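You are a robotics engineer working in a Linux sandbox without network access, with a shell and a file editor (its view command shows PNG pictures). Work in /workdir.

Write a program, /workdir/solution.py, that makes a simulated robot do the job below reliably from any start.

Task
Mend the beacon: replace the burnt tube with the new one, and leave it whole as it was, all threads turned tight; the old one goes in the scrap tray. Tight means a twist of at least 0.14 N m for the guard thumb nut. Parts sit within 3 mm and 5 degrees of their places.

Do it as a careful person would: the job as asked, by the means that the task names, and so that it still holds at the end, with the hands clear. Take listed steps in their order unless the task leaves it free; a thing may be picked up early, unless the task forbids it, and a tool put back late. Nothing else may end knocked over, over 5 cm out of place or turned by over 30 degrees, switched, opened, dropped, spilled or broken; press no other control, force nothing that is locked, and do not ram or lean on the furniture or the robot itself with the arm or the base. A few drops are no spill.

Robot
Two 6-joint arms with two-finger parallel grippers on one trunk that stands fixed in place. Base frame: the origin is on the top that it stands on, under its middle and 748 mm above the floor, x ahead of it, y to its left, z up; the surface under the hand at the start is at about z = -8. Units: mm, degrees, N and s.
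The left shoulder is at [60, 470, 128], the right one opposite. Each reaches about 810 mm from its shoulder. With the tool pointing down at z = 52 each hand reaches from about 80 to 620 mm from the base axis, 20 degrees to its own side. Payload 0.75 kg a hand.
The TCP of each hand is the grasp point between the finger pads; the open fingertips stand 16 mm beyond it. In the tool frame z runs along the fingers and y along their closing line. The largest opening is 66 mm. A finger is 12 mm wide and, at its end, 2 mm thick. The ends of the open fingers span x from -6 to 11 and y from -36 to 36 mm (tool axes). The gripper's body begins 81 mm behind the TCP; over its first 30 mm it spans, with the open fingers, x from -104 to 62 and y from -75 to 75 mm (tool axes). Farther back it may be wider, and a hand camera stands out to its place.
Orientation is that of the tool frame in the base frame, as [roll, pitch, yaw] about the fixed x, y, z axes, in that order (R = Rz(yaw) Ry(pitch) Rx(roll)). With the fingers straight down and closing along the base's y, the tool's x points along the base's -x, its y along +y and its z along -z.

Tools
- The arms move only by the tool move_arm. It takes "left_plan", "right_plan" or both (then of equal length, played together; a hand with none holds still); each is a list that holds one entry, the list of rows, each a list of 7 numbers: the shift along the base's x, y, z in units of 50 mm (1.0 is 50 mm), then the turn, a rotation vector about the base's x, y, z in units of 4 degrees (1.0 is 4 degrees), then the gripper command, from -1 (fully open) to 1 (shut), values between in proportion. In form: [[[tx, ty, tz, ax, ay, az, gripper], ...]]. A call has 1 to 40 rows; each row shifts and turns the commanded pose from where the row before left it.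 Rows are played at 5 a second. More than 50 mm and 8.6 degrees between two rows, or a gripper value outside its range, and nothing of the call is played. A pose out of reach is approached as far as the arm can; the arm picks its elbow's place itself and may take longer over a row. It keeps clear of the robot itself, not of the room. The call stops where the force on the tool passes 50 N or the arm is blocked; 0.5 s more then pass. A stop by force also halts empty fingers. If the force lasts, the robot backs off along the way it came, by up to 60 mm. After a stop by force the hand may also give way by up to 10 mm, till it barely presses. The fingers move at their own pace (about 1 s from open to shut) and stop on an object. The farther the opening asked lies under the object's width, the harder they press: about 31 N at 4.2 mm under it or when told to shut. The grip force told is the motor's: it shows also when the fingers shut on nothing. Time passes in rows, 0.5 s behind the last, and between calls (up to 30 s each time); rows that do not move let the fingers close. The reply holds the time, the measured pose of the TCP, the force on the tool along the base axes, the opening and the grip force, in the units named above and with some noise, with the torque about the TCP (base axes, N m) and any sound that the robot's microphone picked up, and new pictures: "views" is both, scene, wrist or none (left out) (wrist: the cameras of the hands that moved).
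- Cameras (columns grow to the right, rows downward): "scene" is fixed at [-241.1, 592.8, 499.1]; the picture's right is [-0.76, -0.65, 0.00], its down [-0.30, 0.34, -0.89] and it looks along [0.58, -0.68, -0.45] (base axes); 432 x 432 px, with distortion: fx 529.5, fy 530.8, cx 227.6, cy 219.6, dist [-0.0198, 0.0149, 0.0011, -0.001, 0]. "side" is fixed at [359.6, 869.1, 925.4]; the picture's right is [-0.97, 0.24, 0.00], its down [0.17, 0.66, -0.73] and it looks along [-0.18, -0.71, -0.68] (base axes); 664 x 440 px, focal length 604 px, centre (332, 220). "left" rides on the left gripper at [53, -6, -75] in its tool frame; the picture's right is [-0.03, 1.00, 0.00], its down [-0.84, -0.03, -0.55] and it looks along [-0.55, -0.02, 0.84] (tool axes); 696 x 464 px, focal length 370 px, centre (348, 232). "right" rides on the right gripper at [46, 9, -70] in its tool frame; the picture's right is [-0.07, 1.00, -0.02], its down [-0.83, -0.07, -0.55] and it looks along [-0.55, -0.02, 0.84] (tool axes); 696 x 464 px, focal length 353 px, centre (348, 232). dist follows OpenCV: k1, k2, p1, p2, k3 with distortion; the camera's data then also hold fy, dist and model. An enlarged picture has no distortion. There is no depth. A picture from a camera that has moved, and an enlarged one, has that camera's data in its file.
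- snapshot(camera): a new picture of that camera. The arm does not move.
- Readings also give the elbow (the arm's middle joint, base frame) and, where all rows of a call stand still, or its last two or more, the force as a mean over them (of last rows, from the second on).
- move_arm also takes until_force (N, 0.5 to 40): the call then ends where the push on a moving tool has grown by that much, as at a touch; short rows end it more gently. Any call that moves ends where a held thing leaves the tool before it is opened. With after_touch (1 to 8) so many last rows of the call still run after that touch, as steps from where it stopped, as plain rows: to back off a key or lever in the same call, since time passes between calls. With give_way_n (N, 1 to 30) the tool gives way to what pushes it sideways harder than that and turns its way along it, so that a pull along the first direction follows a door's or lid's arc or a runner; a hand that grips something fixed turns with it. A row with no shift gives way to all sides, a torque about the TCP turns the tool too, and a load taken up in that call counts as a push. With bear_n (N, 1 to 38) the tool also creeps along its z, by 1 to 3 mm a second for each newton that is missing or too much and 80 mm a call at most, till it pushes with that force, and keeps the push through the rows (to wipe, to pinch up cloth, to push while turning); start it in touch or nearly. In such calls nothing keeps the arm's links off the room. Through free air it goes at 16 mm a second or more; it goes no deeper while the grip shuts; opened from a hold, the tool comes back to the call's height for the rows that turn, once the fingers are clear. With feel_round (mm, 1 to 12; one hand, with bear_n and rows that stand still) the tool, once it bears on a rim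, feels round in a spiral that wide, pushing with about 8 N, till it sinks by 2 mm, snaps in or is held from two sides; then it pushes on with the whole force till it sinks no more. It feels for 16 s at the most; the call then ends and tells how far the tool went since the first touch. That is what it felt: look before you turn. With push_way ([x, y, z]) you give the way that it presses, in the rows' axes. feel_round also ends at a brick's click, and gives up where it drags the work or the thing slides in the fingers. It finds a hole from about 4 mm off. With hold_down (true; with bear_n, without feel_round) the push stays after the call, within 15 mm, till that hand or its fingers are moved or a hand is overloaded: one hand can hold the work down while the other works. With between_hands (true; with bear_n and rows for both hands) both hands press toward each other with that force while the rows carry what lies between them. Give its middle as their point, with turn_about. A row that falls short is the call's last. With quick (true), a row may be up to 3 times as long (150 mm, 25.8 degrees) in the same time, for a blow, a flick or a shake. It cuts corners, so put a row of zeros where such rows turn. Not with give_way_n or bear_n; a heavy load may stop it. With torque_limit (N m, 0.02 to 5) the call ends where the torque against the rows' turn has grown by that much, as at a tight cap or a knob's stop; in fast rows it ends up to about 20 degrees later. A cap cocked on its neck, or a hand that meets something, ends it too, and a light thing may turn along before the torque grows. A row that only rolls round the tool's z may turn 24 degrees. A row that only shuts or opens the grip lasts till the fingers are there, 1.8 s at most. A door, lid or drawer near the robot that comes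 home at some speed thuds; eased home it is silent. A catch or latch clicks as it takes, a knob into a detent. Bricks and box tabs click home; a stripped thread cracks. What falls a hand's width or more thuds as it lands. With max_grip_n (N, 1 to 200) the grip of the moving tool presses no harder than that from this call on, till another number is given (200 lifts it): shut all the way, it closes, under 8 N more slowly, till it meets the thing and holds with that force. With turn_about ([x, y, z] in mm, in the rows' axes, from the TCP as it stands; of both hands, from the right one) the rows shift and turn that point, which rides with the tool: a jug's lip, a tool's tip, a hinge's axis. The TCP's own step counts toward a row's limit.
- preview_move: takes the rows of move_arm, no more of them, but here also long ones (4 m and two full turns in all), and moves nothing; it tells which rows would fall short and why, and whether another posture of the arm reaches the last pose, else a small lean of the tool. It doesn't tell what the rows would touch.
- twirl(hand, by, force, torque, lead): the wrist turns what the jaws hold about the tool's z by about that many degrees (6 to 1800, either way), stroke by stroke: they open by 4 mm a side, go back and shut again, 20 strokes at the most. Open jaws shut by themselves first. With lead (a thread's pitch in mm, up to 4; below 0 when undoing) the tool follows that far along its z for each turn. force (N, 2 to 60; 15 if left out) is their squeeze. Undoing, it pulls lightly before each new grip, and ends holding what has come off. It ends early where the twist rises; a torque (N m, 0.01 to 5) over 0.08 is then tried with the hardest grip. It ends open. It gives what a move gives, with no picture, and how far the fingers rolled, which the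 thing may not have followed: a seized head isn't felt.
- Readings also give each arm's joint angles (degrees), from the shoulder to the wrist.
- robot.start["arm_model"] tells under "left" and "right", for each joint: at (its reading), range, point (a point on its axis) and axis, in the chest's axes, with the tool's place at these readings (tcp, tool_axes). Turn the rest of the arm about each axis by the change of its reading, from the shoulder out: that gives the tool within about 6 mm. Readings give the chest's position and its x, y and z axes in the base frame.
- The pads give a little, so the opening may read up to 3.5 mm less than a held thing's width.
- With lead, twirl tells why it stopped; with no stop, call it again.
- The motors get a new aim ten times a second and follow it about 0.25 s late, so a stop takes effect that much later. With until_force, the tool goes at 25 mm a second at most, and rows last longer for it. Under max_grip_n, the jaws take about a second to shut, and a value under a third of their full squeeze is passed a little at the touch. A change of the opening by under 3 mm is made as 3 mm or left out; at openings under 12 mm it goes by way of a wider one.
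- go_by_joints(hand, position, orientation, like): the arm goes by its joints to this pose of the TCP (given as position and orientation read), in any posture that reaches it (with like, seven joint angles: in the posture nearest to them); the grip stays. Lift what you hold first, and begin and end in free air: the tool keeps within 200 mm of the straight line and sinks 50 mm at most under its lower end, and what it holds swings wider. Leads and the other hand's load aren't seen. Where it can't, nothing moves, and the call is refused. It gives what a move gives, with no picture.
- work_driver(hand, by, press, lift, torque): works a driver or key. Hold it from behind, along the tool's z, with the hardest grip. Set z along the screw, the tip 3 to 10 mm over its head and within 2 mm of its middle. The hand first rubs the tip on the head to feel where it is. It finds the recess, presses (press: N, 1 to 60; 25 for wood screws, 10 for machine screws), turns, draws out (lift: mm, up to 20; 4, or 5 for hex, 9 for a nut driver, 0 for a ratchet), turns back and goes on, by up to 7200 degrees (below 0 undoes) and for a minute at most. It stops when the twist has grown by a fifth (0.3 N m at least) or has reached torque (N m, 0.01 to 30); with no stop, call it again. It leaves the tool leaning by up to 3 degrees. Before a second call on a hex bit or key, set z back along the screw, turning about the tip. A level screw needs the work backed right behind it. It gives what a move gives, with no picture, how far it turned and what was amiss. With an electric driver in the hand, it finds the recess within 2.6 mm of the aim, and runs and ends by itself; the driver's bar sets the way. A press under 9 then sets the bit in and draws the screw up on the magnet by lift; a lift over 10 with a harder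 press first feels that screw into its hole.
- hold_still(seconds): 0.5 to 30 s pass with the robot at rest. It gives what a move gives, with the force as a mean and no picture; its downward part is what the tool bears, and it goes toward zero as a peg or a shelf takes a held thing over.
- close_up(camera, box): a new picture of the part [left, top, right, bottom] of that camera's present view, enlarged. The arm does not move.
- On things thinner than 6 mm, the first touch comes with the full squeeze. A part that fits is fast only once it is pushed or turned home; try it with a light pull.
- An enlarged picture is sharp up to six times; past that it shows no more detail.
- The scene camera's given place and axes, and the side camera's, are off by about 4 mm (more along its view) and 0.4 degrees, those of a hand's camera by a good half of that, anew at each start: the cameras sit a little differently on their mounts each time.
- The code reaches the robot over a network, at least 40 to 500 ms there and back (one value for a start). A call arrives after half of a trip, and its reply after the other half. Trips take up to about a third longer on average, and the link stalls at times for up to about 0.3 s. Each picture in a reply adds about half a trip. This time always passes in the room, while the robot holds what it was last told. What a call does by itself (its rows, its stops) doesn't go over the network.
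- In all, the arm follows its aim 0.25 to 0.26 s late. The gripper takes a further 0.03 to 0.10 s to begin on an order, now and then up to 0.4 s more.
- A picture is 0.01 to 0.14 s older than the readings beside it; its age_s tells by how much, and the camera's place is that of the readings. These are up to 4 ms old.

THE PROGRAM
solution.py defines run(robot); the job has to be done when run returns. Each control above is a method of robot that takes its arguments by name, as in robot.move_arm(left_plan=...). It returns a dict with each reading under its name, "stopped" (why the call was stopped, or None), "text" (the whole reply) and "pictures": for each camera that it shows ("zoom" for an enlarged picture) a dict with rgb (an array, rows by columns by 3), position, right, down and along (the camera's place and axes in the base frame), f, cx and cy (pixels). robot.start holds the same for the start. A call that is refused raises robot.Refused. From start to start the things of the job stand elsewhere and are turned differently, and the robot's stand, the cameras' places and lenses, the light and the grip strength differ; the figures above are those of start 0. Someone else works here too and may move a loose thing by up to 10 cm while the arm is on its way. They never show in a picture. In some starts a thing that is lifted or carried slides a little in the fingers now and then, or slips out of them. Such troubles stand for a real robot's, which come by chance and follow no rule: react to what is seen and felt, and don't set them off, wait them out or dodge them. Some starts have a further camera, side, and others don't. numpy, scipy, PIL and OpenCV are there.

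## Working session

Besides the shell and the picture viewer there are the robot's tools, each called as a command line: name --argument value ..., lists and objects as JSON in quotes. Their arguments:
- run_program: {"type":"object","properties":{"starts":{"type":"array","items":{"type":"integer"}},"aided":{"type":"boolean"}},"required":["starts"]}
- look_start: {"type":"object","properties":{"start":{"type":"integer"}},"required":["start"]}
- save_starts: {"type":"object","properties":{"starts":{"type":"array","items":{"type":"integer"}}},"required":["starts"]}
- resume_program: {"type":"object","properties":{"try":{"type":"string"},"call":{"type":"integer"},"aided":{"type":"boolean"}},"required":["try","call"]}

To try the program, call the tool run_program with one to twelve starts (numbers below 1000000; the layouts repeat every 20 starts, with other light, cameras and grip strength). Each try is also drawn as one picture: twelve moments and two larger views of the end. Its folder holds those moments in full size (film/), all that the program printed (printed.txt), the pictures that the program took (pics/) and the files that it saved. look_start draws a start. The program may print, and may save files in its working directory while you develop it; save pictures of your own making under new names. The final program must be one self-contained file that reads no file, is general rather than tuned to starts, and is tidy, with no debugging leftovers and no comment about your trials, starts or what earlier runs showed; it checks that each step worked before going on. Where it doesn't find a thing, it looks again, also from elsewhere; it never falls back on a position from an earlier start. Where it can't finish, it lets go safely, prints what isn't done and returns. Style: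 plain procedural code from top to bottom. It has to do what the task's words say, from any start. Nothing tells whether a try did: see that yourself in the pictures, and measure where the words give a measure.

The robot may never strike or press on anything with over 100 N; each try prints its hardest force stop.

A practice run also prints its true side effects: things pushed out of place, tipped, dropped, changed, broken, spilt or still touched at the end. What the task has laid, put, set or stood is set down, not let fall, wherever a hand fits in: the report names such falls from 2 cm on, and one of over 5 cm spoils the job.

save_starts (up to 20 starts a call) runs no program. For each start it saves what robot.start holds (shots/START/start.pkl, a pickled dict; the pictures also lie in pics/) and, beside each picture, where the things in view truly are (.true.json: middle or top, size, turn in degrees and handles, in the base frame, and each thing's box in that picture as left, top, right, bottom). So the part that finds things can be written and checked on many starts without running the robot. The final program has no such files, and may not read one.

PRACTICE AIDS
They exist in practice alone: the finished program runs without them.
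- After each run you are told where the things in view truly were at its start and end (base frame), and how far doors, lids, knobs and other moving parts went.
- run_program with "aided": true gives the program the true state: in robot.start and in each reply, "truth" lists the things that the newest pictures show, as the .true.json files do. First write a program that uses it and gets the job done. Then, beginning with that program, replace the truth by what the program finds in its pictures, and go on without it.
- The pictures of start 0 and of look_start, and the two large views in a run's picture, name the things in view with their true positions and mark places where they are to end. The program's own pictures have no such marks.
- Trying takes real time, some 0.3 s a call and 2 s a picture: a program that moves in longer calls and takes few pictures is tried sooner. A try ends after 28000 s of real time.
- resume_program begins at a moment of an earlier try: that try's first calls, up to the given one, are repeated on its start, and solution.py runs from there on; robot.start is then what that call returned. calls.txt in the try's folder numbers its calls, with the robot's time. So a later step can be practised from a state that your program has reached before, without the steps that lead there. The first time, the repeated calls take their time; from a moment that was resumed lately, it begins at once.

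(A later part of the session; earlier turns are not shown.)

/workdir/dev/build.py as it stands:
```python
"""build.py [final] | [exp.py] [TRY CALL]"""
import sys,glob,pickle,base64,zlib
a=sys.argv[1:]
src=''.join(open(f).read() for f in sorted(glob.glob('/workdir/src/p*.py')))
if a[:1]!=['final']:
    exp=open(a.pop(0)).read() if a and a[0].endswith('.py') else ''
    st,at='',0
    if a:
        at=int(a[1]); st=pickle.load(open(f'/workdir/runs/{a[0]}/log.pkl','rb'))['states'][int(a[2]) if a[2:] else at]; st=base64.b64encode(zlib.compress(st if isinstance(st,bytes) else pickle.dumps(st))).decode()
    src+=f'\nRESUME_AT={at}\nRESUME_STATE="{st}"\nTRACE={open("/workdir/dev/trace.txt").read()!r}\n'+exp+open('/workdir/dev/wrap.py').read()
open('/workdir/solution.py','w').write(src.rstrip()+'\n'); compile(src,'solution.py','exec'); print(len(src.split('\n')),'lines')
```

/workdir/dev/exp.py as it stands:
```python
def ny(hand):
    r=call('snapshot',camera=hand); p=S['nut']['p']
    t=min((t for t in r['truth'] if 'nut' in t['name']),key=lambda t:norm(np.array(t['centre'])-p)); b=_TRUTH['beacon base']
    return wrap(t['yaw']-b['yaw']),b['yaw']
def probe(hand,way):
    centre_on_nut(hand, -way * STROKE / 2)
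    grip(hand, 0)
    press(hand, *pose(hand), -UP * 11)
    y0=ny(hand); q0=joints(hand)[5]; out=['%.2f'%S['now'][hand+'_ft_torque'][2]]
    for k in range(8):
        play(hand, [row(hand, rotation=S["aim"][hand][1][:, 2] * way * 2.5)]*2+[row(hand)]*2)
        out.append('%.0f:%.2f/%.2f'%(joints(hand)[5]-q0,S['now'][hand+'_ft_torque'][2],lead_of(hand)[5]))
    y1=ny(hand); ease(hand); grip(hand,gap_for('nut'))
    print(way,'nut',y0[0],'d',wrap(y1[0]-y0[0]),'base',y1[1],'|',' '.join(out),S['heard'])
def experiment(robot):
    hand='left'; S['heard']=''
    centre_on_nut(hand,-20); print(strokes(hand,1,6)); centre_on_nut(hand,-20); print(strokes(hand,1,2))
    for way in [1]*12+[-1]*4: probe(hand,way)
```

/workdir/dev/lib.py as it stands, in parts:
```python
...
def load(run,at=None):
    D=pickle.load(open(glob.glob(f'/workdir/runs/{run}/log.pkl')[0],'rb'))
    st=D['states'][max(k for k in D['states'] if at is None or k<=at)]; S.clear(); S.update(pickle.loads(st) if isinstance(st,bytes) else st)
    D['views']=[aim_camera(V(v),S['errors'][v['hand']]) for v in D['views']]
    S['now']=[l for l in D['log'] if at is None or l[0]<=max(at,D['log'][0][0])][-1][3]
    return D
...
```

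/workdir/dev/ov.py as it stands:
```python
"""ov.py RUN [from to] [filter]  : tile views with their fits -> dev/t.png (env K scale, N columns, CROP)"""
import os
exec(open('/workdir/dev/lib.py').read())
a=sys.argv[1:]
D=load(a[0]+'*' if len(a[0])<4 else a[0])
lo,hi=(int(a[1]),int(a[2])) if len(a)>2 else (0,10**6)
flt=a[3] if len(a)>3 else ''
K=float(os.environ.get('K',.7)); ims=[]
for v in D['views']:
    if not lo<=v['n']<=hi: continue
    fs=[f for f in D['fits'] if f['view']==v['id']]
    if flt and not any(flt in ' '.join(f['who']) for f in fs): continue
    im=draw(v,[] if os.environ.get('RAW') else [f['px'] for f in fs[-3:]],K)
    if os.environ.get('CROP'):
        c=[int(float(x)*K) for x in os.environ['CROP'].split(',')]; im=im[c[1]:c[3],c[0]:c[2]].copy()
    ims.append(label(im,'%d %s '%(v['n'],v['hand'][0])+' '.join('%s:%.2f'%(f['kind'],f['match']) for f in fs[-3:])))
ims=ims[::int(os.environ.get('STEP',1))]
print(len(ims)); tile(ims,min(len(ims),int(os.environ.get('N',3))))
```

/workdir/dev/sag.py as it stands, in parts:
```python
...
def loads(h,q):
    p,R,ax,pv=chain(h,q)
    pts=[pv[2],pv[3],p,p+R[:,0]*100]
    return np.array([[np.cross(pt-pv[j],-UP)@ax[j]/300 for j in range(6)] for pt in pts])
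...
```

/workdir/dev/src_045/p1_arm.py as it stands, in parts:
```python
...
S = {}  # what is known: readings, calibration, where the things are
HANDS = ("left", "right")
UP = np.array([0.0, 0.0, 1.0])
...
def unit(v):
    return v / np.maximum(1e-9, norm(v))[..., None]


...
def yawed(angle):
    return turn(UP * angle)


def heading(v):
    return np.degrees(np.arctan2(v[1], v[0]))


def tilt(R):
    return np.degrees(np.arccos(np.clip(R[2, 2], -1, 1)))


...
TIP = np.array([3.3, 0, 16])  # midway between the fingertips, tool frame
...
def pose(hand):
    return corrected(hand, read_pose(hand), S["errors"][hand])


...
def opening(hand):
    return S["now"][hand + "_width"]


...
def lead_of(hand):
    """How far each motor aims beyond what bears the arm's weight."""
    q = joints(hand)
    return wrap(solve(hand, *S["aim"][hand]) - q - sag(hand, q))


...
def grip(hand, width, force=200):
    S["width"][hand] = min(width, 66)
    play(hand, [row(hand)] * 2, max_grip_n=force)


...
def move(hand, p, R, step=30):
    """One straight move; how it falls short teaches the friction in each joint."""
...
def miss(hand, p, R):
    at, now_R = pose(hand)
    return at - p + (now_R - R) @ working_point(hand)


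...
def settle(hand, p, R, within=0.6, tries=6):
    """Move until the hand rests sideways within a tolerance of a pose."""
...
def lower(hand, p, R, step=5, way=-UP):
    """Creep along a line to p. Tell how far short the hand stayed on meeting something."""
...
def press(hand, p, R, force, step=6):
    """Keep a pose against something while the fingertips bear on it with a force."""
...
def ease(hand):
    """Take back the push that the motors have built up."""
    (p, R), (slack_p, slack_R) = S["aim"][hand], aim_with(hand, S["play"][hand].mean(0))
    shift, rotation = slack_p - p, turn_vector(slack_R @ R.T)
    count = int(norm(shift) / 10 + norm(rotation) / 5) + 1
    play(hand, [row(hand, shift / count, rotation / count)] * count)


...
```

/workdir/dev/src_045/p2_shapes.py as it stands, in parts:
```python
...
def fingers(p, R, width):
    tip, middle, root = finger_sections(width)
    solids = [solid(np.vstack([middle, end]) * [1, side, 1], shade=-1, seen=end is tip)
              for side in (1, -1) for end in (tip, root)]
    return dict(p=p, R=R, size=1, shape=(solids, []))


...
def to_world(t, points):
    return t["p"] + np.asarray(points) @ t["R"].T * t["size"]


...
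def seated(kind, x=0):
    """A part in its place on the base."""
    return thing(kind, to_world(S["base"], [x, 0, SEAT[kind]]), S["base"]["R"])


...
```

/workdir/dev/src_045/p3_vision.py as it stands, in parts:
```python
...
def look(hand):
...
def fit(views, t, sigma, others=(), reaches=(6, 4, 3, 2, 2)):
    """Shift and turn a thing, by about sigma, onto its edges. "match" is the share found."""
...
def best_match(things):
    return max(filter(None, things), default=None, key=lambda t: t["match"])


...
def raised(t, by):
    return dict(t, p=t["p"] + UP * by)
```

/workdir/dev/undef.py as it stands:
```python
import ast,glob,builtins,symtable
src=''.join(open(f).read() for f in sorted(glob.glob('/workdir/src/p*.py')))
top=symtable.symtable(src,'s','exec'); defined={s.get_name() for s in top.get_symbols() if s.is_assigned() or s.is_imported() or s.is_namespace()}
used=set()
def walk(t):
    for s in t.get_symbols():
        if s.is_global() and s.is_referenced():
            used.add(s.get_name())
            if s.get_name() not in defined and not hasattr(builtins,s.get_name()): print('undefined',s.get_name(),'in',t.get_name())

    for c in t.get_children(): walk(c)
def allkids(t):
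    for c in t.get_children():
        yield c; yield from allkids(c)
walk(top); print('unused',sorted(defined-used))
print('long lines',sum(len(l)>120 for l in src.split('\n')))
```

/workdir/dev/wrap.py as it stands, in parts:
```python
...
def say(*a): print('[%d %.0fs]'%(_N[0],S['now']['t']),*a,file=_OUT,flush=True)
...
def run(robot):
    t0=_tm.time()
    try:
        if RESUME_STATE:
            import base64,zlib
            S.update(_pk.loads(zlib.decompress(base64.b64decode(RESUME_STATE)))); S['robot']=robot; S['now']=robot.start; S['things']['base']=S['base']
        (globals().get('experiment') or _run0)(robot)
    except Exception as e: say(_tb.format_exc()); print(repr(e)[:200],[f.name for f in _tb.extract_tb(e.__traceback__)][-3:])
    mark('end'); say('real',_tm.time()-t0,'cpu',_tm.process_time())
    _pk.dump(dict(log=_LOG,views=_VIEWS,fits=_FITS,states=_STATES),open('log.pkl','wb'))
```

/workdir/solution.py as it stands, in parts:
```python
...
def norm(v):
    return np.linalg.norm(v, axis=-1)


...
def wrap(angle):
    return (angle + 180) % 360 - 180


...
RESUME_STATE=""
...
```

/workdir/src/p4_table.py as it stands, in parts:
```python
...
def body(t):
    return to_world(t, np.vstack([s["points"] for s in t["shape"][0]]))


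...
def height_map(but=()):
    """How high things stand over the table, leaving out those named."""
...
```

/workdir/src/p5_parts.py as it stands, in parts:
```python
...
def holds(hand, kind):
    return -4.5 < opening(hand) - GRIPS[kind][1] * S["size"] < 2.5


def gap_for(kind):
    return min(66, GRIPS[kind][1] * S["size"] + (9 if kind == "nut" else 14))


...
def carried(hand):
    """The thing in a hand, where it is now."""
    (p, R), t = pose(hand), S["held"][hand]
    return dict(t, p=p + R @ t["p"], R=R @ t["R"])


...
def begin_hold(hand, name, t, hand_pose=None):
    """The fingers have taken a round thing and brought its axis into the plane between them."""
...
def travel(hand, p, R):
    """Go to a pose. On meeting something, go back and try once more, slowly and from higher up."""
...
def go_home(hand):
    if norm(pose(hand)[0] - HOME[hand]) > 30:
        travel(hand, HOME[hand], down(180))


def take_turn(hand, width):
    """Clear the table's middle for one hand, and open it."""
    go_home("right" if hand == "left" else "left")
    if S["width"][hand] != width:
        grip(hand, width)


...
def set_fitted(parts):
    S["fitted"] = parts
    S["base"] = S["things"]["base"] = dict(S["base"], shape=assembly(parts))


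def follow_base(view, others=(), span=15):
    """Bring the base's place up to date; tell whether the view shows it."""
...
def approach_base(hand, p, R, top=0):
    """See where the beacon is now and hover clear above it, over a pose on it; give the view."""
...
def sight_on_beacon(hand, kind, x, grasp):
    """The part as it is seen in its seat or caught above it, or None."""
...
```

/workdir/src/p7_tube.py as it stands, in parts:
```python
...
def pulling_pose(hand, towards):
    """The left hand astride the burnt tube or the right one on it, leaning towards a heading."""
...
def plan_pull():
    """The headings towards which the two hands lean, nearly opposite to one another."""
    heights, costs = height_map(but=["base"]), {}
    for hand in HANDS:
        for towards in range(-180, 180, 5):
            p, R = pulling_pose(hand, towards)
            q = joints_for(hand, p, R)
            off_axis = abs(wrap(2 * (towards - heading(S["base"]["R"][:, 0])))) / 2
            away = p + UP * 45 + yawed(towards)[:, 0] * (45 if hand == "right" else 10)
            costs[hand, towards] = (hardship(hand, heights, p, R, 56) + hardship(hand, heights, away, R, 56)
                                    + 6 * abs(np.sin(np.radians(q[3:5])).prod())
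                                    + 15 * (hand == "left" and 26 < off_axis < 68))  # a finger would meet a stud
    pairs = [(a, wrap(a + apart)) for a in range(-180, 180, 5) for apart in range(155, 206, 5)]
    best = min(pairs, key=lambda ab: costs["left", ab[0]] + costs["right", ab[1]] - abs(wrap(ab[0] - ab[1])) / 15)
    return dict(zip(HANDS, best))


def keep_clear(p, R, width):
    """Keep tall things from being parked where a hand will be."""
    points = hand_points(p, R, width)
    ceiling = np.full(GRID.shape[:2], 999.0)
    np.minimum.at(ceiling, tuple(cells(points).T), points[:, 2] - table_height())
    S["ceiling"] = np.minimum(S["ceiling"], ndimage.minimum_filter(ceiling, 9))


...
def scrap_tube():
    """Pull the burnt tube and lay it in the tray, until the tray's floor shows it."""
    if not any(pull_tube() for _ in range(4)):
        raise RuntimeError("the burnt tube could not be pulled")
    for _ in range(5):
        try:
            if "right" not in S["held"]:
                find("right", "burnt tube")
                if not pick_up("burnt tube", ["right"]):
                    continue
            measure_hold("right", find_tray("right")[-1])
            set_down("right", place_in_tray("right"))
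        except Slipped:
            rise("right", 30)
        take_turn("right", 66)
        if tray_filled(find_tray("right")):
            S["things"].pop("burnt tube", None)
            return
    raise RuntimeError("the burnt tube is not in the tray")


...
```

```bash
cd /workdir && python - <<'E'
import sys; sys.path.insert(0,'dev'); from ed import *
put('''
def bear_down(p, R):
    for force in (9, 18, 26):
        press("left", p + UP * min(6, miss("left", p, R)[2]), R, -UP * force)


def bear_on_base(towards):
    """Hold the base down with the left hand."""
    take_turn("left", 62 * S["size"])
    approach_base("left", *pulling_pose("left", towards), body(S["things"]["burnt tube"])[:, 2].max())
    p, R = pulling_pose("left", towards)
    settle("left", p + UP * 25, R, 2, 3)
    follow_base(look("left"), [S["things"]["burnt tube"]])
    p, R = pulling_pose("left", towards)
    lower("left", p - UP * 3, R)
    bear_down(p, R)
    return pose("left")


def grip_burnt_tube(towards):
    """Take the burnt tube with the right hand, at whatever height it has been drawn to."""
    p, R = pulling_pose("right", towards)
    grip("right", gap_for("tube"))
    travel("right", p - R[:, 2] * 60 + UP * 45, R)
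    for distance in (45, 18):
        settle("right", p - R[:, 2] * distance, R, 2, 3)
        view, others = look("right"), [fingers(*pose("left"), opening("left"))]
        follow_base(view, others + [S["things"]["burnt tube"]])
        t = best_match(fit([view], raised(seated("tube"), by), [1, 1, 1, 1, 1, 0], others) for by in (0, 3, 6, 9))
        S["things"]["burnt tube"] = t if t["match"] > 0.45 else seated("tube")
        p = pulling_pose("right", towards)[0] + S["things"]["burnt tube"]["p"] - S["base"]["p"]
    lower("right", p, R, 5, R[:, 2])
    grip("right", 0)
    return pose("right")


def tug(hold, touch, back):
    """Tug at the burnt tube, harder whenever it has not given; tell whether it came."""
    force, risen = 4, 0
    for _ in range(40):
        if not holds("right", "tube"):
            break
        stopped = press("right", *hold, (UP + 0.2 * back) * force, 25)
        before, risen = risen, miss("right", *hold)[2] - miss("left", *touch)[2]
        ease("right")
        if risen > 16 or stopped and "pop" in S["heard"]:
            break
        if stopped:
            bear_down(*touch)
        force = min(34, force + 3 * (risen - before < 0.6)) - 6 * bool(stopped)
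    return "pop" in S["heard"] or risen > 16 and holds("right", "tube")


def pull_tube():
    """One hand holds the base down while the other pulls the burnt tube; tell whether it is out of its socket."""
    towards = plan_pull()
    S["heard"] = ""
    touch = bear_on_base(towards["left"])
    hold = grip_burnt_tube(towards["right"])
    back = yawed(towards["right"])[:, 0]
    out = tug(hold, touch, back)
    if not out:
        grip("right", 46)
    move("right", hold[0] + UP * (60 if out else 45) + back * 45, hold[1])
    ease("left")
    move("left", touch[0] + UP * 70 - back * 15, touch[1])
    go_home("left")
    if out:
        begin_hold("right", "burnt tube", S["things"]["burnt tube"], hold)
    return out or not sight_on_beacon(S["main"], "tube", 0, pose_to_take)
''',after='keep_clear')
sub('''    if not any(pull_tube() for _ in range(4)):''','''    S["things"]["burnt tube"] = seated("tube")
    set_fitted([])
    if not any(pull_tube() for _ in range(4)):''')
sub('''    heights, costs = height_map(but=["base"]), {}
    for hand in HANDS:
        for towards''','''    heights, costs = height_map(but=["base", "burnt tube"]), {}
    for hand in HANDS:
        for towards''')
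E
python dev/undef.py
cat > dev/bt.py <<'E'
exec(open('/workdir/dev/lib.py').read())
import re
for r in sorted(glob.glob('/workdir/runs/04[46]_*')):
    txt=open(r+'/say.txt').read()
    a=[int(x) for x in re.findall(r'\[(\d+) \d+s\] MARK pull_tube',txt)]; b=[int(x) for x in re.findall(r'\[(\d+) \d+s\]   pull_tube',txt)]
    if not a: continue
    D=load(r.split('/')[-1])
    for lo,hi in zip(a,b):
        out=[]
        for v in D['views']:
            if lo<v['n']<=hi:
                S.update(pickle.loads(pickle.dumps(D['states'][v['n']-1]))); S['now']=[l for l in D['log'] if l[0]==v['n']][0][3]
                others=[fingers(*pose("left"), opening("left"))]*(v['hand']=='right')
                keep=S['base']; follow_base(v,others); old=S['base']; S['base']=keep
                set_fitted([]); ok=follow_base(v,others+[seated('tube')]*bool(out))
                t=best_match(fit([v], raised(seated("tube"), by), [1, 1, 1, 1, 1, 0], others) for by in (0, 3, 6, 9))
                out.append('%s %d %.2f t%.2f %s'%(v['hand'][0],ok,S['base'].get('match',0),t['match'],(t['p']-old['p']).round(1) if v['hand']=='right' else ''))
        print(r[-2:],' | '.join(out))
E
python dev/bt.py
```

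```text
unused ['bar', 'run']
long lines 0
28 l 1 0.78 t0.94  | l 1 0.64 t0.88  | r 1 0.75 t0.83 [ 0.2  0.1 -0.1] | r 1 0.87 t0.88 [0.2 0.1 0. ]
29 l 1 0.90 t0.91  | l 1 0.88 t0.80  | r 1 0.77 t0.74 [ 0.   0.5 -0.5] | r 1 0.77 t0.73 [ 0.   0.3 -0.2]
31 l 1 0.99 t0.94  | l 1 0.95 t0.81  | r 1 0.82 t0.83 [ 0.1  0.4 -0.1] | r 1 0.83 t0.87 [0.1 0.2 0.3]
32 l 1 0.88 t0.85  | l 1 0.81 t0.72  | r 1 0.77 t0.76 [-0.   0.3 -0.1] | r 1 0.80 t0.79 [-0.1  0.3 -0.1]
33 l 1 0.98 t0.88  | l 1 0.92 t0.86  | r 1 0.78 t0.82 [-0.2  0.3  0. ] | r 1 0.81 t0.78 [-0.  -0.   1.4]
37 l 1 0.85 t0.95  | l 1 0.77 t0.87  | r 1 0.65 t0.76 [ 0.1 -0.1  0.3] | r 1 0.73 t0.82 [0.1 0.2 0.1]
39 l 1 0.97 t0.75  | l 1 0.80 t0.64  | r 1 0.72 t0.79 [-0.2  0.3 -0.2] | r 1 0.80 t0.86 [-0.1  0.1  0.1]
40 l 1 0.80 t0.89  | l 1 0.80 t0.80  | r 1 0.73 t0.81 [-0.   0.4 -0.2] | r 1 0.85 t0.84 [-0.   0.3 -0. ]
44 l 1 0.88 t0.89  | l 1 0.88 t0.79  | r 1 0.76 t0.74 [ 0.   0.5 -0.1] | r 1 0.85 t0.76 [0.1 0.2 0.3]
50 l 1 0.86 t0.82  | l 1 0.79 t0.74  | r 1 0.80 t0.73 [ 0.2  0.2 -0. ] | r 1 0.78 t0.72 [0.1 0.  0.3]
58 l 1 0.85 t0.87  | l 1 0.84 t0.80  | r 1 0.71 t0.79 [-0.2  0.3 -0.1] | r 1 0.73 t0.74 [-0.1  0.2  0.1]
60 l 1 0.85 t0.92  | l 1 0.65 t0.86  | r 1 0.66 t0.79 [-0.   0.3 -0.1] | r 1 0.67 t0.74 [-0.   0.2  0.2]
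61 l 1 0.86 t0.92  | l 1 0.84 t0.77  | r 1 0.61 t0.65 [ 0.2  0.1 -0.1] | r 1 0.75 t0.73 [0.2 0.1 0.3]
62 l 1 0.88 t0.96  | l 1 0.85 t0.86  | r 1 0.73 t0.76 [ 0.   0.1 -0.1] | r 1 0.86 t0.82 [0.  0.1 0. ]
62 l 1 0.88 t0.81  | l 1 0.83 t0.77  | r 1 0.67 t0.74 [-0.2  0.9  3.7] | r 1 0.83 t0.79 [-0.2  0.5  4.9]
62 l 1 0.89 t0.66  | l 1 0.88 t0.62  | r 1 0.69 t0.47 [-0.3  1.4  9.4] | r 1 0.80 t0.51 [-0.2  1.6  9.1]
62 l 1 0.86 t0.08  | l 1 0.84 t0.08  | r 1 0.65 t0.05 [-0.   0.3  0.1] | r 1 0.74 t0.05 [0.1 0.8 3.2]
66 l 1 0.90 t0.87  | l 1 0.88 t0.76  | r 1 0.67 t0.83 [ 0.   0.2 -0. ] | r 1 0.79 t0.74 [0.  0.2 0.2]
67 l 1 0.84 t0.93  | l 1 0.72 t0.88  | r 1 0.78 t0.76 [-0.1  0.4 -0.2] | r 1 0.82 t0.85 [-0.   0.3  0. ]
69 l 1 0.79 t0.82  | l 1 0.74 t0.75  | r 1 0.83 t0.74 [ 0.   0.4 -0.2] | r 1 0.76 t0.90 [0.  0.2 0. ]
70 l 1 0.94 t0.75  | l 1 0.80 t0.74  | r 1 0.75 t0.77 [-0.1  0.4  0. ] | r 1 0.78 t0.83 [-0.   0.1  0.6]
72 l 1 0.83 t0.85  | l 1 0.80 t0.73  | r 1 0.66 t0.83 [-0.1  0.3 -0.1] | r 1 0.80 t0.72 [-0.   0.2  0.1]
75 l 1 0.84 t0.91  | l 1 0.73 t0.87  | r 1 0.75 t0.79 [-0.   0.3  0. ] | r 1 0.81 t0.71 [0.  0.1 0.3]
76 l 1 0.92 t0.96  | l 1 0.88 t0.87  | r 1 0.69 t0.80 [ 0.2  0.4 -0.2] | r 1 0.68 t0.81 [0.1 0.1 0.2]
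77 l 1 0.85 t0.94  | l 1 0.67 t0.83  | r 1 0.67 t0.79 [-0.   0.2 -0.2] | r 1 0.83 t0.79 [-0.  -0.   0.3]
79 l 1 0.71 t0.96  | l 1 0.73 t0.83  | r 1 0.91 t0.79 [ 0.1  0.2 -0.2] | r 1 0.87 t0.78 [0.1 0.  0.1]
```

```bash
cd /workdir && python - <<'E'
exec(open('/workdir/dev/lib.py').read())
for run,a,b in(('046_start76',486,541),('046_start60',506,560),('046_start67',509,559)):
  D=load(run); print(run)
  for n,c,k,r in D['log']:
    if a<=n<=b and (n-a)%4==1:
        S['now']=r; tips=[(pose(h)[0]+pose(h)[1]@TIP).round(1) for h in HANDS]; T={t['name']:t for t in r.get('truth',[])}
        S['aim']=D['states'][n]['aim']
        print(n,'FL',r['left_ft_force'][2],'R',tips[1],r['right_ft_force'],r['right_ft_torque'],'lean %.1f'%(180-tilt(pose('right')[1])),lead_of('right').round(1))
E
```

```text
046_start76
487 FL 32.3 R [216.7 118.5  36.5] [1.0, 1.7, -8.8] [-0.31, 0.05, -0.05] lean 42.8 [-0.1 -0.8 -1.1  0.3 -0.5 -0.2]
491 FL 30.5 R [216.6 118.7  36.9] [-1.8, -6.1, -11.0] [-0.3, 0.19, 0.01] lean 42.7 [-0.  -1.8 -1.3  0.1 -1.2 -0.2]
495 FL 31.9 R [216.3 119.   37.1] [0.4, -3.3, -15.8] [-0.34, -0.07, -0.17] lean 42.8 [ 0.1 -2.7 -1.9  0.4 -1.4 -0.3]
499 FL 31.2 R [216.3 119.1  37.4] [-1.3, -4.1, -17.0] [-0.69, 0.06, -0.32] lean 42.7 [ 0.2 -3.6 -2.3 -0.3 -1.9  0.1]
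503 FL 29.5 R [216.  119.6  37.6] [-3.0, -5.3, -14.8] [-0.66, -0.04, -0.39] lean 42.8 [ 0.2 -4.6 -2.6 -0.3 -2.5 -0.1]
507 FL 30.4 R [216.  119.9  37.9] [-2.5, -11.2, -19.1] [-0.58, 0.04, -0.34] lean 43.1 [ 0.3 -5.2 -3.2  0.4 -2.4 -1. ]
511 FL 29.5 R [216.3 119.9  38.4] [-3.5, -6.2, -17.6] [-0.84, -0.04, -0.47] lean 43.0 [ 0.2 -5.3 -3.   0.4 -2.9 -1.3]
515 FL 33.8 R [216.4 120.8  39.5] [-0.9, -3.2, -25.9] [-0.81, 0.15, -0.25] lean 42.6 [ 0.1 -5.4 -2.2 -0.5 -3.8 -0.8]
519 FL 32.6 R [216.5 121.3  40. ] [-2.4, -0.3, -18.2] [-0.84, -0.01, -0.6] lean 42.9 [ 0.  -5.5 -2.2  0.3 -3.9 -1.4]
523 FL 33.8 R [216.7 121.7  40. ] [-3.0, -4.1, -17.2] [-0.81, -0.06, -0.74] lean 42.9 [ 0.1 -5.5 -2.2  0.1 -3.6 -1.4]
527 FL 33.4 R [216.9 121.9  40.6] [-3.3, -5.4, -15.1] [-0.71, -0.15, -0.69] lean 43.2 [-0.  -5.5 -2.2  1.2 -3.8 -2.3]
531 FL 34.1 R [217.2 122.5  41.6] [-0.6, -0.8, -19.5] [-0.88, 0.01, -0.58] lean 43.4 [ 0.  -5.4 -2.1  1.5 -3.7 -2.9]
535 FL 35.0 R [217.5 122.7  42.7] [-0.2, -0.5, -23.1] [-0.77, 0.13, -0.54] lean 43.2 [ 0.2 -5.3 -2.   0.3 -3.6 -1.5]
539 FL 31.8 R [206.4 146.4 116.3] [0.7, 4.3, -2.0] [-0.1, -0.03, -0.01] lean 51.9 [-0.8 -0.4 -0.1  2.1 -0.8 -2. ]
046_start60
507 FL 27.1 R [248.2  91.3  32.4] [-0.2, 4.5, -12.6] [-0.02, -0.05, -0.19] lean 41.8 [-0.1 -1.3 -1.1 -1.  -0.3  1.3]
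511 FL 27.5 R [248.2  91.3  32.5] [-0.6, 4.0, -14.2] [-0.12, 0.11, 0.07] lean 41.7 [-0.3 -2.1 -1.5 -0.4 -0.6  0.3]
515 FL 26.4 R [248.2  91.3  32.6] [0.2, 1.4, -13.8] [-0.32, 0.26, 0.15] lean 41.7 [-0.3 -3.1 -1.9 -0.6 -1.2  1. ]
519 FL 30.2 R [248.3  92.   33.4] [-1.1, -2.5, -19.4] [-0.27, 0.0, -0.09] lean 41.8 [-0.4 -3.9 -2.3 -0.9 -1.5  1.4]
523 FL 31.1 R [248.2  92.5  34. ] [-2.3, -3.7, -19.7] [-0.16, 0.03, 0.21] lean 41.9 [-0.5 -4.3 -2.5 -0.3 -1.5  1. ]
527 FL 31.2 R [248.1  92.6  34.5] [-1.3, -3.4, -21.1] [-0.28, 0.22, 0.22] lean 41.8 [-0.5 -5.3 -2.7 -0.4 -2.5  1. ]
531 FL 31.7 R [248.3  94.4  36.1] [-0.6, -0.1, -24.3] [-0.46, 0.34, 0.24] lean 42.2 [-0.5 -5.7 -2.7 -1.2 -2.5  1.9]
535 FL 32.1 R [248.2  94.7  36.8] [-3.2, -3.8, -22.7] [-0.28, 0.29, 0.28] lean 42.3 [-0.5 -5.7 -2.7 -1.4 -2.5  2.2]
539 FL 32.5 R [248.6  95.2  37.4] [1.8, 4.6, -24.7] [-0.44, 0.36, 0.28] lean 42.3 [-0.6 -5.7 -2.6 -0.7 -2.3  1.3]
543 FL 31.8 R [248.5  95.2  37.6] [-0.4, 2.0, -21.6] [-0.27, 0.13, 0.25] lean 42.5 [-0.7 -5.6 -2.8 -1.  -1.9  1.5]
547 FL 30.8 R [248.4  95.9  38.5] [-2.2, 0.1, -23.7] [-0.27, 0.18, 0.17] lean 42.6 [-0.7 -5.6 -2.7 -1.  -2.   1.4]
551 FL 32.8 R [248.4  95.7  38.4] [-0.8, 2.1, -24.3] [-0.3, 0.18, 0.19] lean 42.7 [-0.7 -5.5 -2.8 -1.  -1.8  1.1]
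555 FL 30.4 R [248.6  96.5  40.3] [-0.1, 3.0, -21.6] [-0.28, 0.37, 0.28] lean 43.1 [-0.8 -5.4 -2.9 -1.2 -1.4  1.3]
559 FL 28.2 R [246.5  48.2  92.6] [3.2, 6.9, -2.4] [0.05, -0.02, 0.02] lean 42.1 [-0.  -1.   0.2 -1.4  0.6  1.2]
046_start67
510 FL 31.0 R [147.6  12.   36.2] [-2.3, 0.2, -7.4] [0.02, -0.06, -0.01] lean 42.1 [-0.3 -1.5 -0.6 -0.6 -0.2  0.7]
514 FL 31.5 R [147.7  11.9  36.3] [-2.4, 4.0, -15.7] [0.08, -0.13, -0.11] lean 42.1 [-0.5 -2.2 -1.  -0.8 -0.2  1.1]
518 FL 30.7 R [148.1  12.   36.5] [-0.6, 0.2, -15.7] [-0.18, 0.03, 0.25] lean 42.2 [-0.5 -3.  -1.4 -0.  -0.5  0.9]
522 FL 32.7 R [148.   12.2  37.1] [-2.3, 1.7, -22.5] [-0.03, 0.02, 0.08] lean 42.3 [-0.6 -3.7 -1.7  0.2 -0.7  0.9]
526 FL 33.6 R [148.3  12.4  37.6] [-2.5, -2.8, -23.0] [-0.19, -0.15, 0.22] lean 42.3 [-0.8 -4.4 -2.1  0.8 -0.8  0.2]
530 FL 36.6 R [148.2  12.6  38.5] [-3.8, -5.7, -22.5] [-0.48, -0.21, 0.11] lean 42.3 [-0.8 -4.7 -2.2  1.3 -1.   0.5]
534 FL 34.9 R [148.3  12.7  38.7] [-4.0, -5.0, -25.2] [-0.18, -0.12, 0.11] lean 42.2 [-0.9 -5.1 -2.3  2.  -1.2 -0.6]
538 FL 35.2 R [148.2  12.8  39.5] [-2.4, -4.9, -26.2] [-0.44, -0.29, 0.19] lean 42.4 [-0.8 -5.1 -2.3  1.5 -1.5  1.1]
542 FL 33.7 R [148.3  12.9  39.9] [-1.0, -4.4, -21.4] [-0.4, -0.03, 0.45] lean 42.3 [-0.8 -5.  -2.2  2.1 -1.5 -0.4]
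546 FL 34.9 R [148.1  13.   40.1] [-0.3, 0.7, -23.5] [-0.42, -0.04, 0.38] lean 42.4 [-0.8 -5.  -2.2  1.8 -1.4  0.2]
550 FL 36.0 R [148.   13.2  40.3] [0.9, -2.5, -21.3] [-0.52, 0.07, 0.46] lean 42.3 [-1.  -4.9 -2.2  2.1 -1.2 -0.5]
554 FL 32.0 R [148.1  13.   40.9] [0.9, 4.7, -23.8] [-0.27, -0.1, 0.45] lean 42.5 [-0.9 -4.8 -2.4  1.5 -1.1  0.5]
558 FL 29.1 R [164.9  28.9  91.5] [-0.7, 2.3, -2.5] [-0.02, -0.01, 0.11] lean 48.5 [ 0.1 -0.5 -0.5 -0.9 -0.3  0.9]
```

```bash
cd /workdir && cat > dev/extug.py <<'E'

VAR='A'
def experiment(robot):
    hold,touch=pose('right'),pose('left'); back=unit(-hold[1][:,2]*[1,1,0]); side=np.cross(UP,back); S['heard']=''
    force,risen=4,0
    for i in range(36):
        at=pose('right') if VAR!='0' else hold
        way=UP+0.2*back
        if VAR=='B': way=UP+back*(0.45,-0.05)[i%2]
        if VAR=='C': way=UP+0.2*back+side*(0.2,-0.2)[i%2]
        if VAR=='D': way=UP+0.45*back
        if VAR=='E': way=UP
        stopped=press('right',*at,way*force,25); r=S['now']
        before,risen=risen,miss('right',*hold)[2]-miss('left',*touch)[2]
        if i%2==0 or S['heard']: print(i,force,'%.1f fwd %.1f'%(risen,-miss('right',*hold)@back),r['right_ft_force'],r['right_ft_torque'][0],'FL',r['left_ft_force'][2],'lean %.1f'%(180-tilt(pose('right')[1])),S['heard'],stopped[:40])
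        ease('right')
        if risen>16 or stopped: break
        force=min(34,force+3*(risen-before<0.6))
E
python dev/build.py dev/extug.py 046_start76 486
```

```text
2215 lines
```

resume_program --try "046_start76" --call 486 --aided true

```text
start 76: the program ran to its end; ended at 979 s after 22 calls; force stops 0; side effects: beacon base is still touched; beacon burnt is still touched; picture: runs/047_start76/film.png
truly, at the start (base frame, mm): beacon base middle [218.0, 113.0, 24.0], turned -48.0 degrees; new tube middle [121.0, 243.0, 12.0], turned -73.0 degrees; amber dome middle [218.0, 113.0, 67.0], turned -48.0 degrees; wire guard middle [218.0, 113.0, 80.0], turned -48.0 degrees; guard thumb nut middle [179.0, 156.0, 45.0], turned -37.0 degrees; guard thumb nut middle [258.0, 70.0, 46.0], turned 98.0 degrees; scrap top [345.0, -169.0, 1.0], turned -81.0 degrees; leaflet middle [470.0, 123.0, 132.0], turned -76.0 degrees; scrap tray middle [345.0, -169.0, 14.0], turned -81.0 degrees; spare tube holder middle [234.0, 424.0, 6.0], turned -100.0 degrees; fuse bin middle [336.0, 659.0, 63.0], turned -128.0 degrees
truly, at the end (base frame, mm): beacon base middle [218.0, 114.0, 24.0], turned -49.0 degrees; new tube middle [66.0, 150.0, 27.0], turned 71.0 degrees; reflector ring middle [147.0, 40.0, 4.0], turned -49.0 degrees; clear inner lens middle [313.0, 22.0, 26.0], turned -49.0 degrees; amber dome middle [119.0, 249.0, 33.0], turned -49.0 degrees; wire guard middle [-77.0, 161.0, 42.0], turned -49.0 degrees; guard thumb nut middle [254.0, 234.0, 3.0], turned -91.0 degrees; guard thumb nut middle [283.0, 187.0, 3.0], turned -92.0 degrees; burnt tube middle [222.0, 133.0, 118.0], turned -48.0 degrees; scrap top [345.0, -169.0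, 1.0], turned -81.0 degrees; leaflet middle [470.0, 123.0, 132.0], turned -76.0 degrees; spare tube holder middle [234.0, 424.0, 6.0], turned -100.0 degrees; scrap tray middle [345.0, -169.0, 14.0], turned -81.0 degrees
0 4 0.0 fwd 0.0 [-0.7, 1.8, -8.2] -0.28 FL 30.9 lean 42.8  
2 10 0.2 fwd 0.1 [0.1, -3.2, -14.6] -0.12 FL 30.7 lean 42.9  
4 16 1.0 fwd 0.1 [1.8, -1.4, -18.4] -0.14 FL 32.7 lean 44.0  
6 22 2.6 fwd 0.3 [-0.7, -1.8, -21.6] -0.36 FL 32.0 lean 44.7  
8 22 5.4 fwd 1.0 [0.0, -1.9, -18.5] -0.27 FL 31.1 lean 45.8  
10 22 67.5 fwd 18.5 [0.5, 0.6, -4.2] 0.06 FL 31.5 lean 53.5 pop
```

```bash
cd /workdir && cat > dev/build.py <<'E'
"""build.py [final] | [exp.py] [TRY:CALL[:STATECALL] ...]  (several resume states: the nearest to robot.start is used)"""
import sys,glob,pickle,base64,zlib
a=sys.argv[1:]
src=''.join(open(f).read() for f in sorted(glob.glob('/workdir/src/p*.py')))
if a[:1]!=['final']:
    exp=open(a.pop(0)).read() if a and a[0].endswith('.py') else ''
    sts=[]
    for x in a:
        r,*n=x.split(':'); D=pickle.load(open(f'/workdir/runs/{r}/log.pkl','rb')); st=D['states'][int(n[-1])]
        now=[l for l in D['log'] if l[0]<=int(n[0])][-1][3]
        sts.append((int(n[0]),[now['t'],*now['left_position'],*now['right_position']],pickle.loads(st) if isinstance(st,bytes) else st))
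    st=base64.b64encode(zlib.compress(pickle.dumps(sts))).decode() if sts else ''
    src+=f'\nRESUME_AT=0\nRESUME_STATE="{st}"\nTRACE={open("/workdir/dev/trace.txt").read()!r}\n'+exp+open('/workdir/dev/wrap.py').read()
open('/workdir/solution.py','w').write(src.rstrip()+'\n'); compile(src,'solution.py','exec'); print(len(src.split('\n')),'lines')
E
python - <<'E'
s=open('/workdir/dev/wrap.py').read()
s=s.replace("S.update(_pk.loads(zlib.decompress(base64.b64decode(RESUME_STATE)))); S['robot']","r0=robot.start; _N[0],_,st=min(_pk.loads(zlib.decompress(base64.b64decode(RESUME_STATE))),key=lambda s:norm(np.array(s[1])-[r0['t'],*r0['left_position'],*r0['right_position']]))\n            S.update(st); S.setdefault('failed',[]); S['robot']")
open('/workdir/dev/wrap.py','w').write(s)
E
python dev/build.py dev/extug.py 046_start62:493 046_start60:506 046_start67:509
```

```text
2216 lines
```

resume_program --try "046_start62" --call 493

```text
start 62: the program ran to its end; ended at 842 s after 20 calls; force stops 0; side effects: beacon burnt is still touched; beacon base is still touched; picture: runs/048_start62/film.png
truly, at the start (base frame, mm): beacon base middle [157.0, 206.0, 25.0], turned -96.0 degrees; new tube middle [436.0, 435.0, 13.0], turned -146.0 degrees; amber dome middle [157.0, 206.0, 67.0], turned -96.0 degrees; wire guard middle [157.0, 206.0, 80.0], turned -96.0 degrees; guard thumb nut middle [163.0, 263.0, 46.0], turned 36.0 degrees; guard thumb nut middle [152.0, 148.0, 46.0], turned 144.0 degrees; scrap top [406.0, -192.0, 2.0], turned -71.0 degrees; spare tube holder middle [334.0, 418.0, 7.0], turned -121.0 degrees; alarm clock middle [652.0, -440.0, 75.0], turned -127.0 degrees; scrap tray middle [406.0, -192.0, 17.0], turned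 -71.0 degrees; fuse bin middle [490.0, 631.0, 65.0], turned -90.0 degrees; leaflet middle [521.0, 130.0, 134.0], turned -86.0 degrees
truly, at the end (base frame, mm): beacon base middle [160.0, 200.0, 25.0], turned -96.0 degrees; new tube middle [299.0, 161.0, 28.0], turned -110.0 degrees; reflector ring middle [141.0, 67.0, 5.0], turned -101.0 degrees; clear inner lens middle [313.0, 289.0, 27.0], turned -99.0 degrees; amber dome middle [231.0, 35.0, 34.0], turned -98.0 degrees; wire guard middle [-5.0, 234.0, 43.0], turned -96.0 degrees; guard thumb nut middle [280.0, 230.0, 5.0], turned -32.0 degrees; guard thumb nut middle [248.0, 111.0, 5.0], turned 159.0 degrees; burnt tube middle [159.0, 215.0, 125.0], turned -95.0 degrees; scrap top [406.0, -192.0, 2.0], turned -71.0 degrees; spare tube holder middle [334.0, 418.0, 7.0], turned -121.0 degrees; leaflet middle [521.0, 130.0, 134.0], turned -86.0 degrees
0 4 -0.1 fwd -0.1 [1.0, 0.3, -13.5] 0.13 FL 34.3 lean 41.8  
2 10 0.3 fwd -0.1 [0.6, -0.6, -16.5] -0.01 FL 34.5 lean 41.6  
4 16 1.7 fwd 0.1 [0.1, -3.1, -17.8] -0.26 FL 34.4 lean 41.6  
6 16 2.5 fwd -0.3 [1.8, 12.7, -17.0] -0.48 FL 35.5 lean 41.8  
8 19 6.9 fwd 0.3 [-1.4, -1.4, -12.4] -0.52 FL 31.8 lean 41.8  
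9 19 74.0 fwd 15.8 [1.3, 1.0, -3.0] -0.06 FL 31.7 lean 49.3 pop
```

resume_program --try "046_start60" --call 506

```text
start 60: the program ran to its end; ended at 871 s after 26 calls; force stops 0; side effects: beacon base is still touched; beacon burnt is still touched; picture: runs/049_start60/film.png
truly, at the start (base frame, mm): 
truly, at the end (base frame, mm): 
0 4 -0.0 fwd 0.2 [0.2, 3.8, -12.4] -0.05 FL 26.2 lean 41.8  
2 10 0.1 fwd 0.2 [1.0, 4.0, -15.9] -0.21 FL 28.2 lean 41.8  
4 16 0.6 fwd 0.2 [-1.4, 1.8, -19.1] -0.04 FL 27.4 lean 42.0  
6 19 1.9 fwd 0.4 [-0.4, 0.5, -19.9] -0.22 FL 33.1 lean 41.9  
8 25 2.7 fwd 0.4 [-1.3, 3.0, -24.9] -0.21 FL 33.2 lean 42.1  
10 28 3.7 fwd 0.6 [-0.6, 0.7, -22.7] -0.44 FL 31.6 lean 42.0  
12 28 69.6 fwd 16.6 [-1.8, -1.2, -3.5] -0.03 FL 27.5 lean 49.5 pop
```

```bash
cd /workdir; grep -A42 "MARK screw_on(first" runs/046_start66/say.txt | cut -c1-140 | grep -v "MARK\|sink"; grep -A60 "MARK screw_on(second" runs/046_start77/say.txt | cut -c1-140 | grep -v "MARK" | head -50
```

```text
[807 1256s]   choose_stance(60) -> right
[863 1325s]   sight_on_beacon(right nut 60) -> <nut [183.8  68.9  40.1] yaw -90.7 tilt 0.2 m 0.75>
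[863 1325s]   put_on(right first nut 60) -> None
[866 1329s]   sight_on_beacon(right nut 60) -> <nut [183.7  69.1  40.3] yaw -90.6 tilt 0.2 m 0.81>
[922 1494s]   spin(right 1) -> 4.75
[929 1508s]   wrench(right 1 0.24) -> 0.43
[937 1520s]   !  stopped in row 8 (right hand): the held thing left the tool; the comma [0.02, -0.03]
[938 1522s]   wrench(right 1) -> -0.03
[939 1522s]   tighten(right) -> None
[943 1528s]   turn_tight(right <nut [183.7  69.1  40.3] yaw -90.6 tilt 0.2 m 0.81>) -> True
[943 1528s]   screw_on(first nut) -> None
[943 1528s]   choose_stance(-60) -> left
[981 1581s]   sight_on_beacon(left nut -60) -> <nut [225.1 178.6  39.2] yaw -109.0 tilt 0.2 m 0.90>
[981 1581s]   put_on(left second nut -60) -> None
[984 1585s]   sight_on_beacon(left nut -60) -> <nut [225.1 178.3  39.1] yaw -109.5 tilt 0.3 m 0.88>
[1039 1733s]   !  stopped in row 34 (left hand): the torque grew by the amount asked; th [0.0, -0.01]
[1044 1738s]   spin(left 1) -> 5.26
[1049 1748s]   !  stopped in row 13 (left hand): the torque grew by the amount asked; th [-0.25, -0.01]
[1050 1750s]   wrench(left 1 0.24) -> inf
[1058 1762s]   wrench(left 1) -> 0.21
[1067 1774s]   wrench(left 1) -> 0.54
[1068 1774s]   tighten(left) -> None
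[1072 1779s]   turn_tight(left <nut [225.1 178.3  39.1] yaw -109.5 tilt 0.3 m 0.88>) -> True
[1072 1779s]   screw_on(second nut) -> None
[1074 1786s] real 1842.2998452186584 cpu 63.561999625
[1016 1734s]   choose_stance(-60) -> right
[1051 1780s]   sink(right [251.11  19.27  56.38] A) -> False
[1094 1844s]   !  stopped in row 2 (right hand): it sank and bears again, or is held fro [-0.01, 0.01]
[1095 1844s]   sink(right [251.76  13.08  50.94] A) -> False
[1135 1896s]   !  stopped in row 2 (right hand): it sank and bears again, or is held fro [0.0, -0.09]
[1136 1896s]   sink(right [247.6    6.07  49.52] A) -> False
[1180 1958s]   !  stopped in row 2 (right hand): it sank and bears again, or is held fro [0.01, 0.08]
[1181 1958s]   sink(right [244.86   1.77  50.26] A) -> False
[1214 2008s]   !  stopped in row 2 (right hand): it sank and bears again, or is held fro [0.04, 0.02]
[1215 2008s]   sink(right [240.11  -7.14  49.62] A) -> False
[1248 2056s]   !  stopped in row 2 (right hand): it sank and bears again, or is held fro [0.01, 0.04]
[1249 2056s]   sink(right [238.1  -13.84  48.61] A) -> False
[1293 2124s]   sink(right [238.42 -19.6   51.14] A) -> False
[1339 2183s]   !  stopped in row 2 (right hand): it sank and bears again, or is held fro [-0.01, 0.06]
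[1340 2183s]   sink(right [232.48 -24.33  50.79] A) -> False
[1394 2257s]   !  stopped in row 2 (right hand): it sank and bears again, or is held fro [0.0, -0.08]
[1395 2257s]   sink(right [224.51 -31.77  50.94] A) -> False
[1437 2322s]   !  stopped in row 2 (right hand): it sank and bears again, or is held fro [-0.06, -0.07]
[1438 2322s]   sink(right [221.74 -36.13  50.44] A) -> False
[1477 2381s]   !  stopped in row 2 (right hand): it sank and bears again, or is held fro [0.01, -0.06]
[1478 2381s]   sink(right [222.44 -38.35  51.51] A) -> False
[1512 2435s]   !  stopped in row 2 (right hand): it sank and bears again, or is held fro [0.0, -0.09]
[1513 2435s]   sink(right [224.48 -38.51  51.73] A) -> False
[1533 2466s]   look_closely(right second nut) -> <nut [  99.7 -128.6   -6.9] yaw -57.3 tilt 0.0 m 0.91>
[1533 2466s]   find(right second nut) -> <nut [  99.7 -128.6   -6.9] yaw -57.3 tilt 0.0 m 0.91>
[1533 2466s]   stand_up(right second nut) -> <nut [  99.7 -128.6   -6.9] yaw -57.3 tilt 0.0 m 0.91>
[1561 2506s]   sink(right [218.11 -36.26  55.93] A) -> True
[1569 2518s]   sight_on_beacon(right nut -60) -> <nut [217.9 -39.9  39.1] yaw -54.3 tilt 0.2 m 0.91>
[1569 2518s]   put_on(right second nut -60) -> None
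[1572 2522s]   sight_on_beacon(right nut -60) -> <nut [218.  -39.7  39.4] yaw -54.4 tilt 0.2 m 0.89>
[1643 2739s]   spin(right 1) -> 6.45
[1648 2748s]   !  stopped in row 6 (right hand): the torque grew by the amount asked; th [-0.02, -0.09]
[1649 2749s]   wrench(right 1 0.24) -> inf
[1657 2762s]   wrench(right 1) -> 0.48
[1665 2775s]   wrench(right 1) -> 0.27
[1676 2791s]   wrench(right 1) -> 0.08
[1685 2805s]   wrench(right 1) -> 0.34
[1695 2820s]   wrench(right 1) -> 0.33
[1703 2832s]   wrench(right 1) -> 0.44
[1712 2846s]   wrench(right 1) -> 0.21
[1721 2859s]   wrench(right 1) -> 0.59
[1722 2859s]   tighten(right) -> None
[1726 2865s]   turn_tight(right <nut [218.  -39.7  39.4] yaw -54.4 tilt 0.2 m 0.89>) -> True
[1726 2865s]   screw_on(second nut) -> None
[1728 2870s] real 4087.984448194504 cpu 84.642387938
```

```bash
cd /workdir && python - <<'E'
import sys; sys.path.insert(0,'dev'); from ed import *
sub('stopped = press("right", *hold, (UP + 0.2 * back) * force, 25)','stopped = press("right", *pose("right"), (UP + 0.2 * back) * force, 25)')
sub('"""Tug at the burnt tube, harder whenever it has not given; tell whether it came."""','"""Tug at the burnt tube from wherever it has got to, harder when it has not given; tell whether it came."""')
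E
python - <<'E'
exec(open('/workdir/dev/lib.py').read())
D=load('046_start77')
for n,c,k,r in D['log']:
    if (1016<=n<=1260 or 1533<n<1562) and c=='snapshot':
        st=D['states'][n]; S['now']=r; S['held']=st['held']
        T=r['truth']; b=[t for t in T if t['name']=='beacon base']; nut=[t for t in T if 'nut' in t['name']]
        if 'right' in st['held']:
            t=carried('right'); nt=min(nut,key=lambda u:norm(u['centre']-t['p']))
            print(n,'held',st['held']['right']['p'],'m%.2f'%t['match'],'tilt %.1f'%tilt(t['R']),'| true tilt',nt['tilt'],'z',nt['centre'][2],'est-true nut',(to_world(t,UP*6.6)-nt['centre']).round(1),'base',(st['base']['p']-b[0]['centre']).round(1),'%.1f'%(heading(st['base']['R'][:,0])-b[0]['yaw']),'w',r['right_width'])
E
K=1.6 N=4 CROP=230,60,470,260 python dev/ov.py 046_start77 1020 1140
```

```text
1030 held [ 1.85  0.   18.72] m0.90 tilt 0.1 | true tilt 1 z 147.0 est-true nut [-2.  -1.6 -3.5] base [-2.8 -1.7  4.2] 0.1 w 19.9
1033 held [ 0.31 -1.34 22.32] m0.79 tilt 0.6 | true tilt 0 z 83.0 est-true nut [-2.9 -3.1 -4.1] base [-3.2 -1.3  3.9] 0.1 w 19.9
1051 held [ 0.27 -0.79 17.08] m0.65 tilt 13.4 | true tilt 24 z 54.0 est-true nut [-3.2 -2.1 -3.6] base [-3.2 -1.3  3.9] 0.1 w 19.7
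1055 held [-2.52 -0.92 17.51] m0.86 tilt 11.1 | true tilt 8 z 88.0 est-true nut [-2.6 -2.7 -4.7] base [-3.1 -1.3  3.5] 0.4 w 19.5
1095 held [-2.03 -0.66 17.22] m0.91 tilt 0.9 | true tilt 4 z 58.0 est-true nut [-2.9 -2.1 -4.7] base [-0.1  4.7  3.5] -1.6 w 19.5
1099 held [-1.73 -0.52 16.32] m0.90 tilt 0.2 | true tilt 3 z 88.0 est-true nut [-3.3 -1.6 -4. ] base [-3.2 -1.3  3.5] 0.4 w 19.5
1136 held [-2.86 -1.23 17.22] m0.92 tilt 4.2 | true tilt 7 z 58.0 est-true nut [-3.  -2.  -4.4] base [-2.2  3.7  3.5] -1.6 w 19.5
1140 held [-1.83 -1.02 16.66] m0.88 tilt 0.2 | true tilt 4 z 88.0 est-true nut [-2.8 -1.4 -4.4] base [-2.9 -1.3  3.9] 0.0 w 19.5
1181 held [-2.24 -0.94 17.14] m0.91 tilt 3.1 | true tilt 7 z 57.0 est-true nut [-3.2 -1.7 -4.7] base [-0.9  5.7  3.9] -2.0 w 19.5
1185 held [-1.72 -0.95 16.02] m0.87 tilt 0.4 | true tilt 4 z 89.0 est-true nut [-3.2 -1.8 -3.9] base [-3.  -1.7  3.8] -0.2 w 19.5
1215 held [-2.08 -0.82 17.21] m0.94 tilt 4.2 | true tilt 7 z 57.0 est-true nut [-3.  -2.  -3.9] base [-2.   3.3  3.8] -1.2 w 19.5
1219 held [-1.2  -0.47 14.73] m0.89 tilt 0.2 | true tilt 4 z 89.0 est-true nut [-2.8 -2.3 -3.9] base [-3.2 -1.6  4.2] 0.3 w 19.5
1249 held [-2.16 -1.18 17.24] m0.94 tilt 2.7 | true tilt 6 z 56.0 est-true nut [-3.3 -1.9 -4.3] base [-2.2  5.4  4.2] -1.7 w 19.3
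1253 held [-2.2  -1.13 17.1 ] m0.89 tilt 0.1 | true tilt 4 z 88.0 est-true nut [-2.8 -1.6 -4.4] base [-3.  -1.1  4.2] -0.2 w 19.3
1546 held [ 1.48  0.   21.13] m0.80 tilt 0.2 | true tilt 1 z 148.0 est-true nut [-1.7 -2.3 -3.5] base [-3.5 -2.1  4.7] 0.3 w 18.7
1549 held [ 0.21 -0.83 21.51] m0.87 tilt 0.1 | true tilt 0 z 89.0 est-true nut [-2.  -3.  -4.3] base [-3.4 -1.8  4.3] 0.1 w 18.7
9
```

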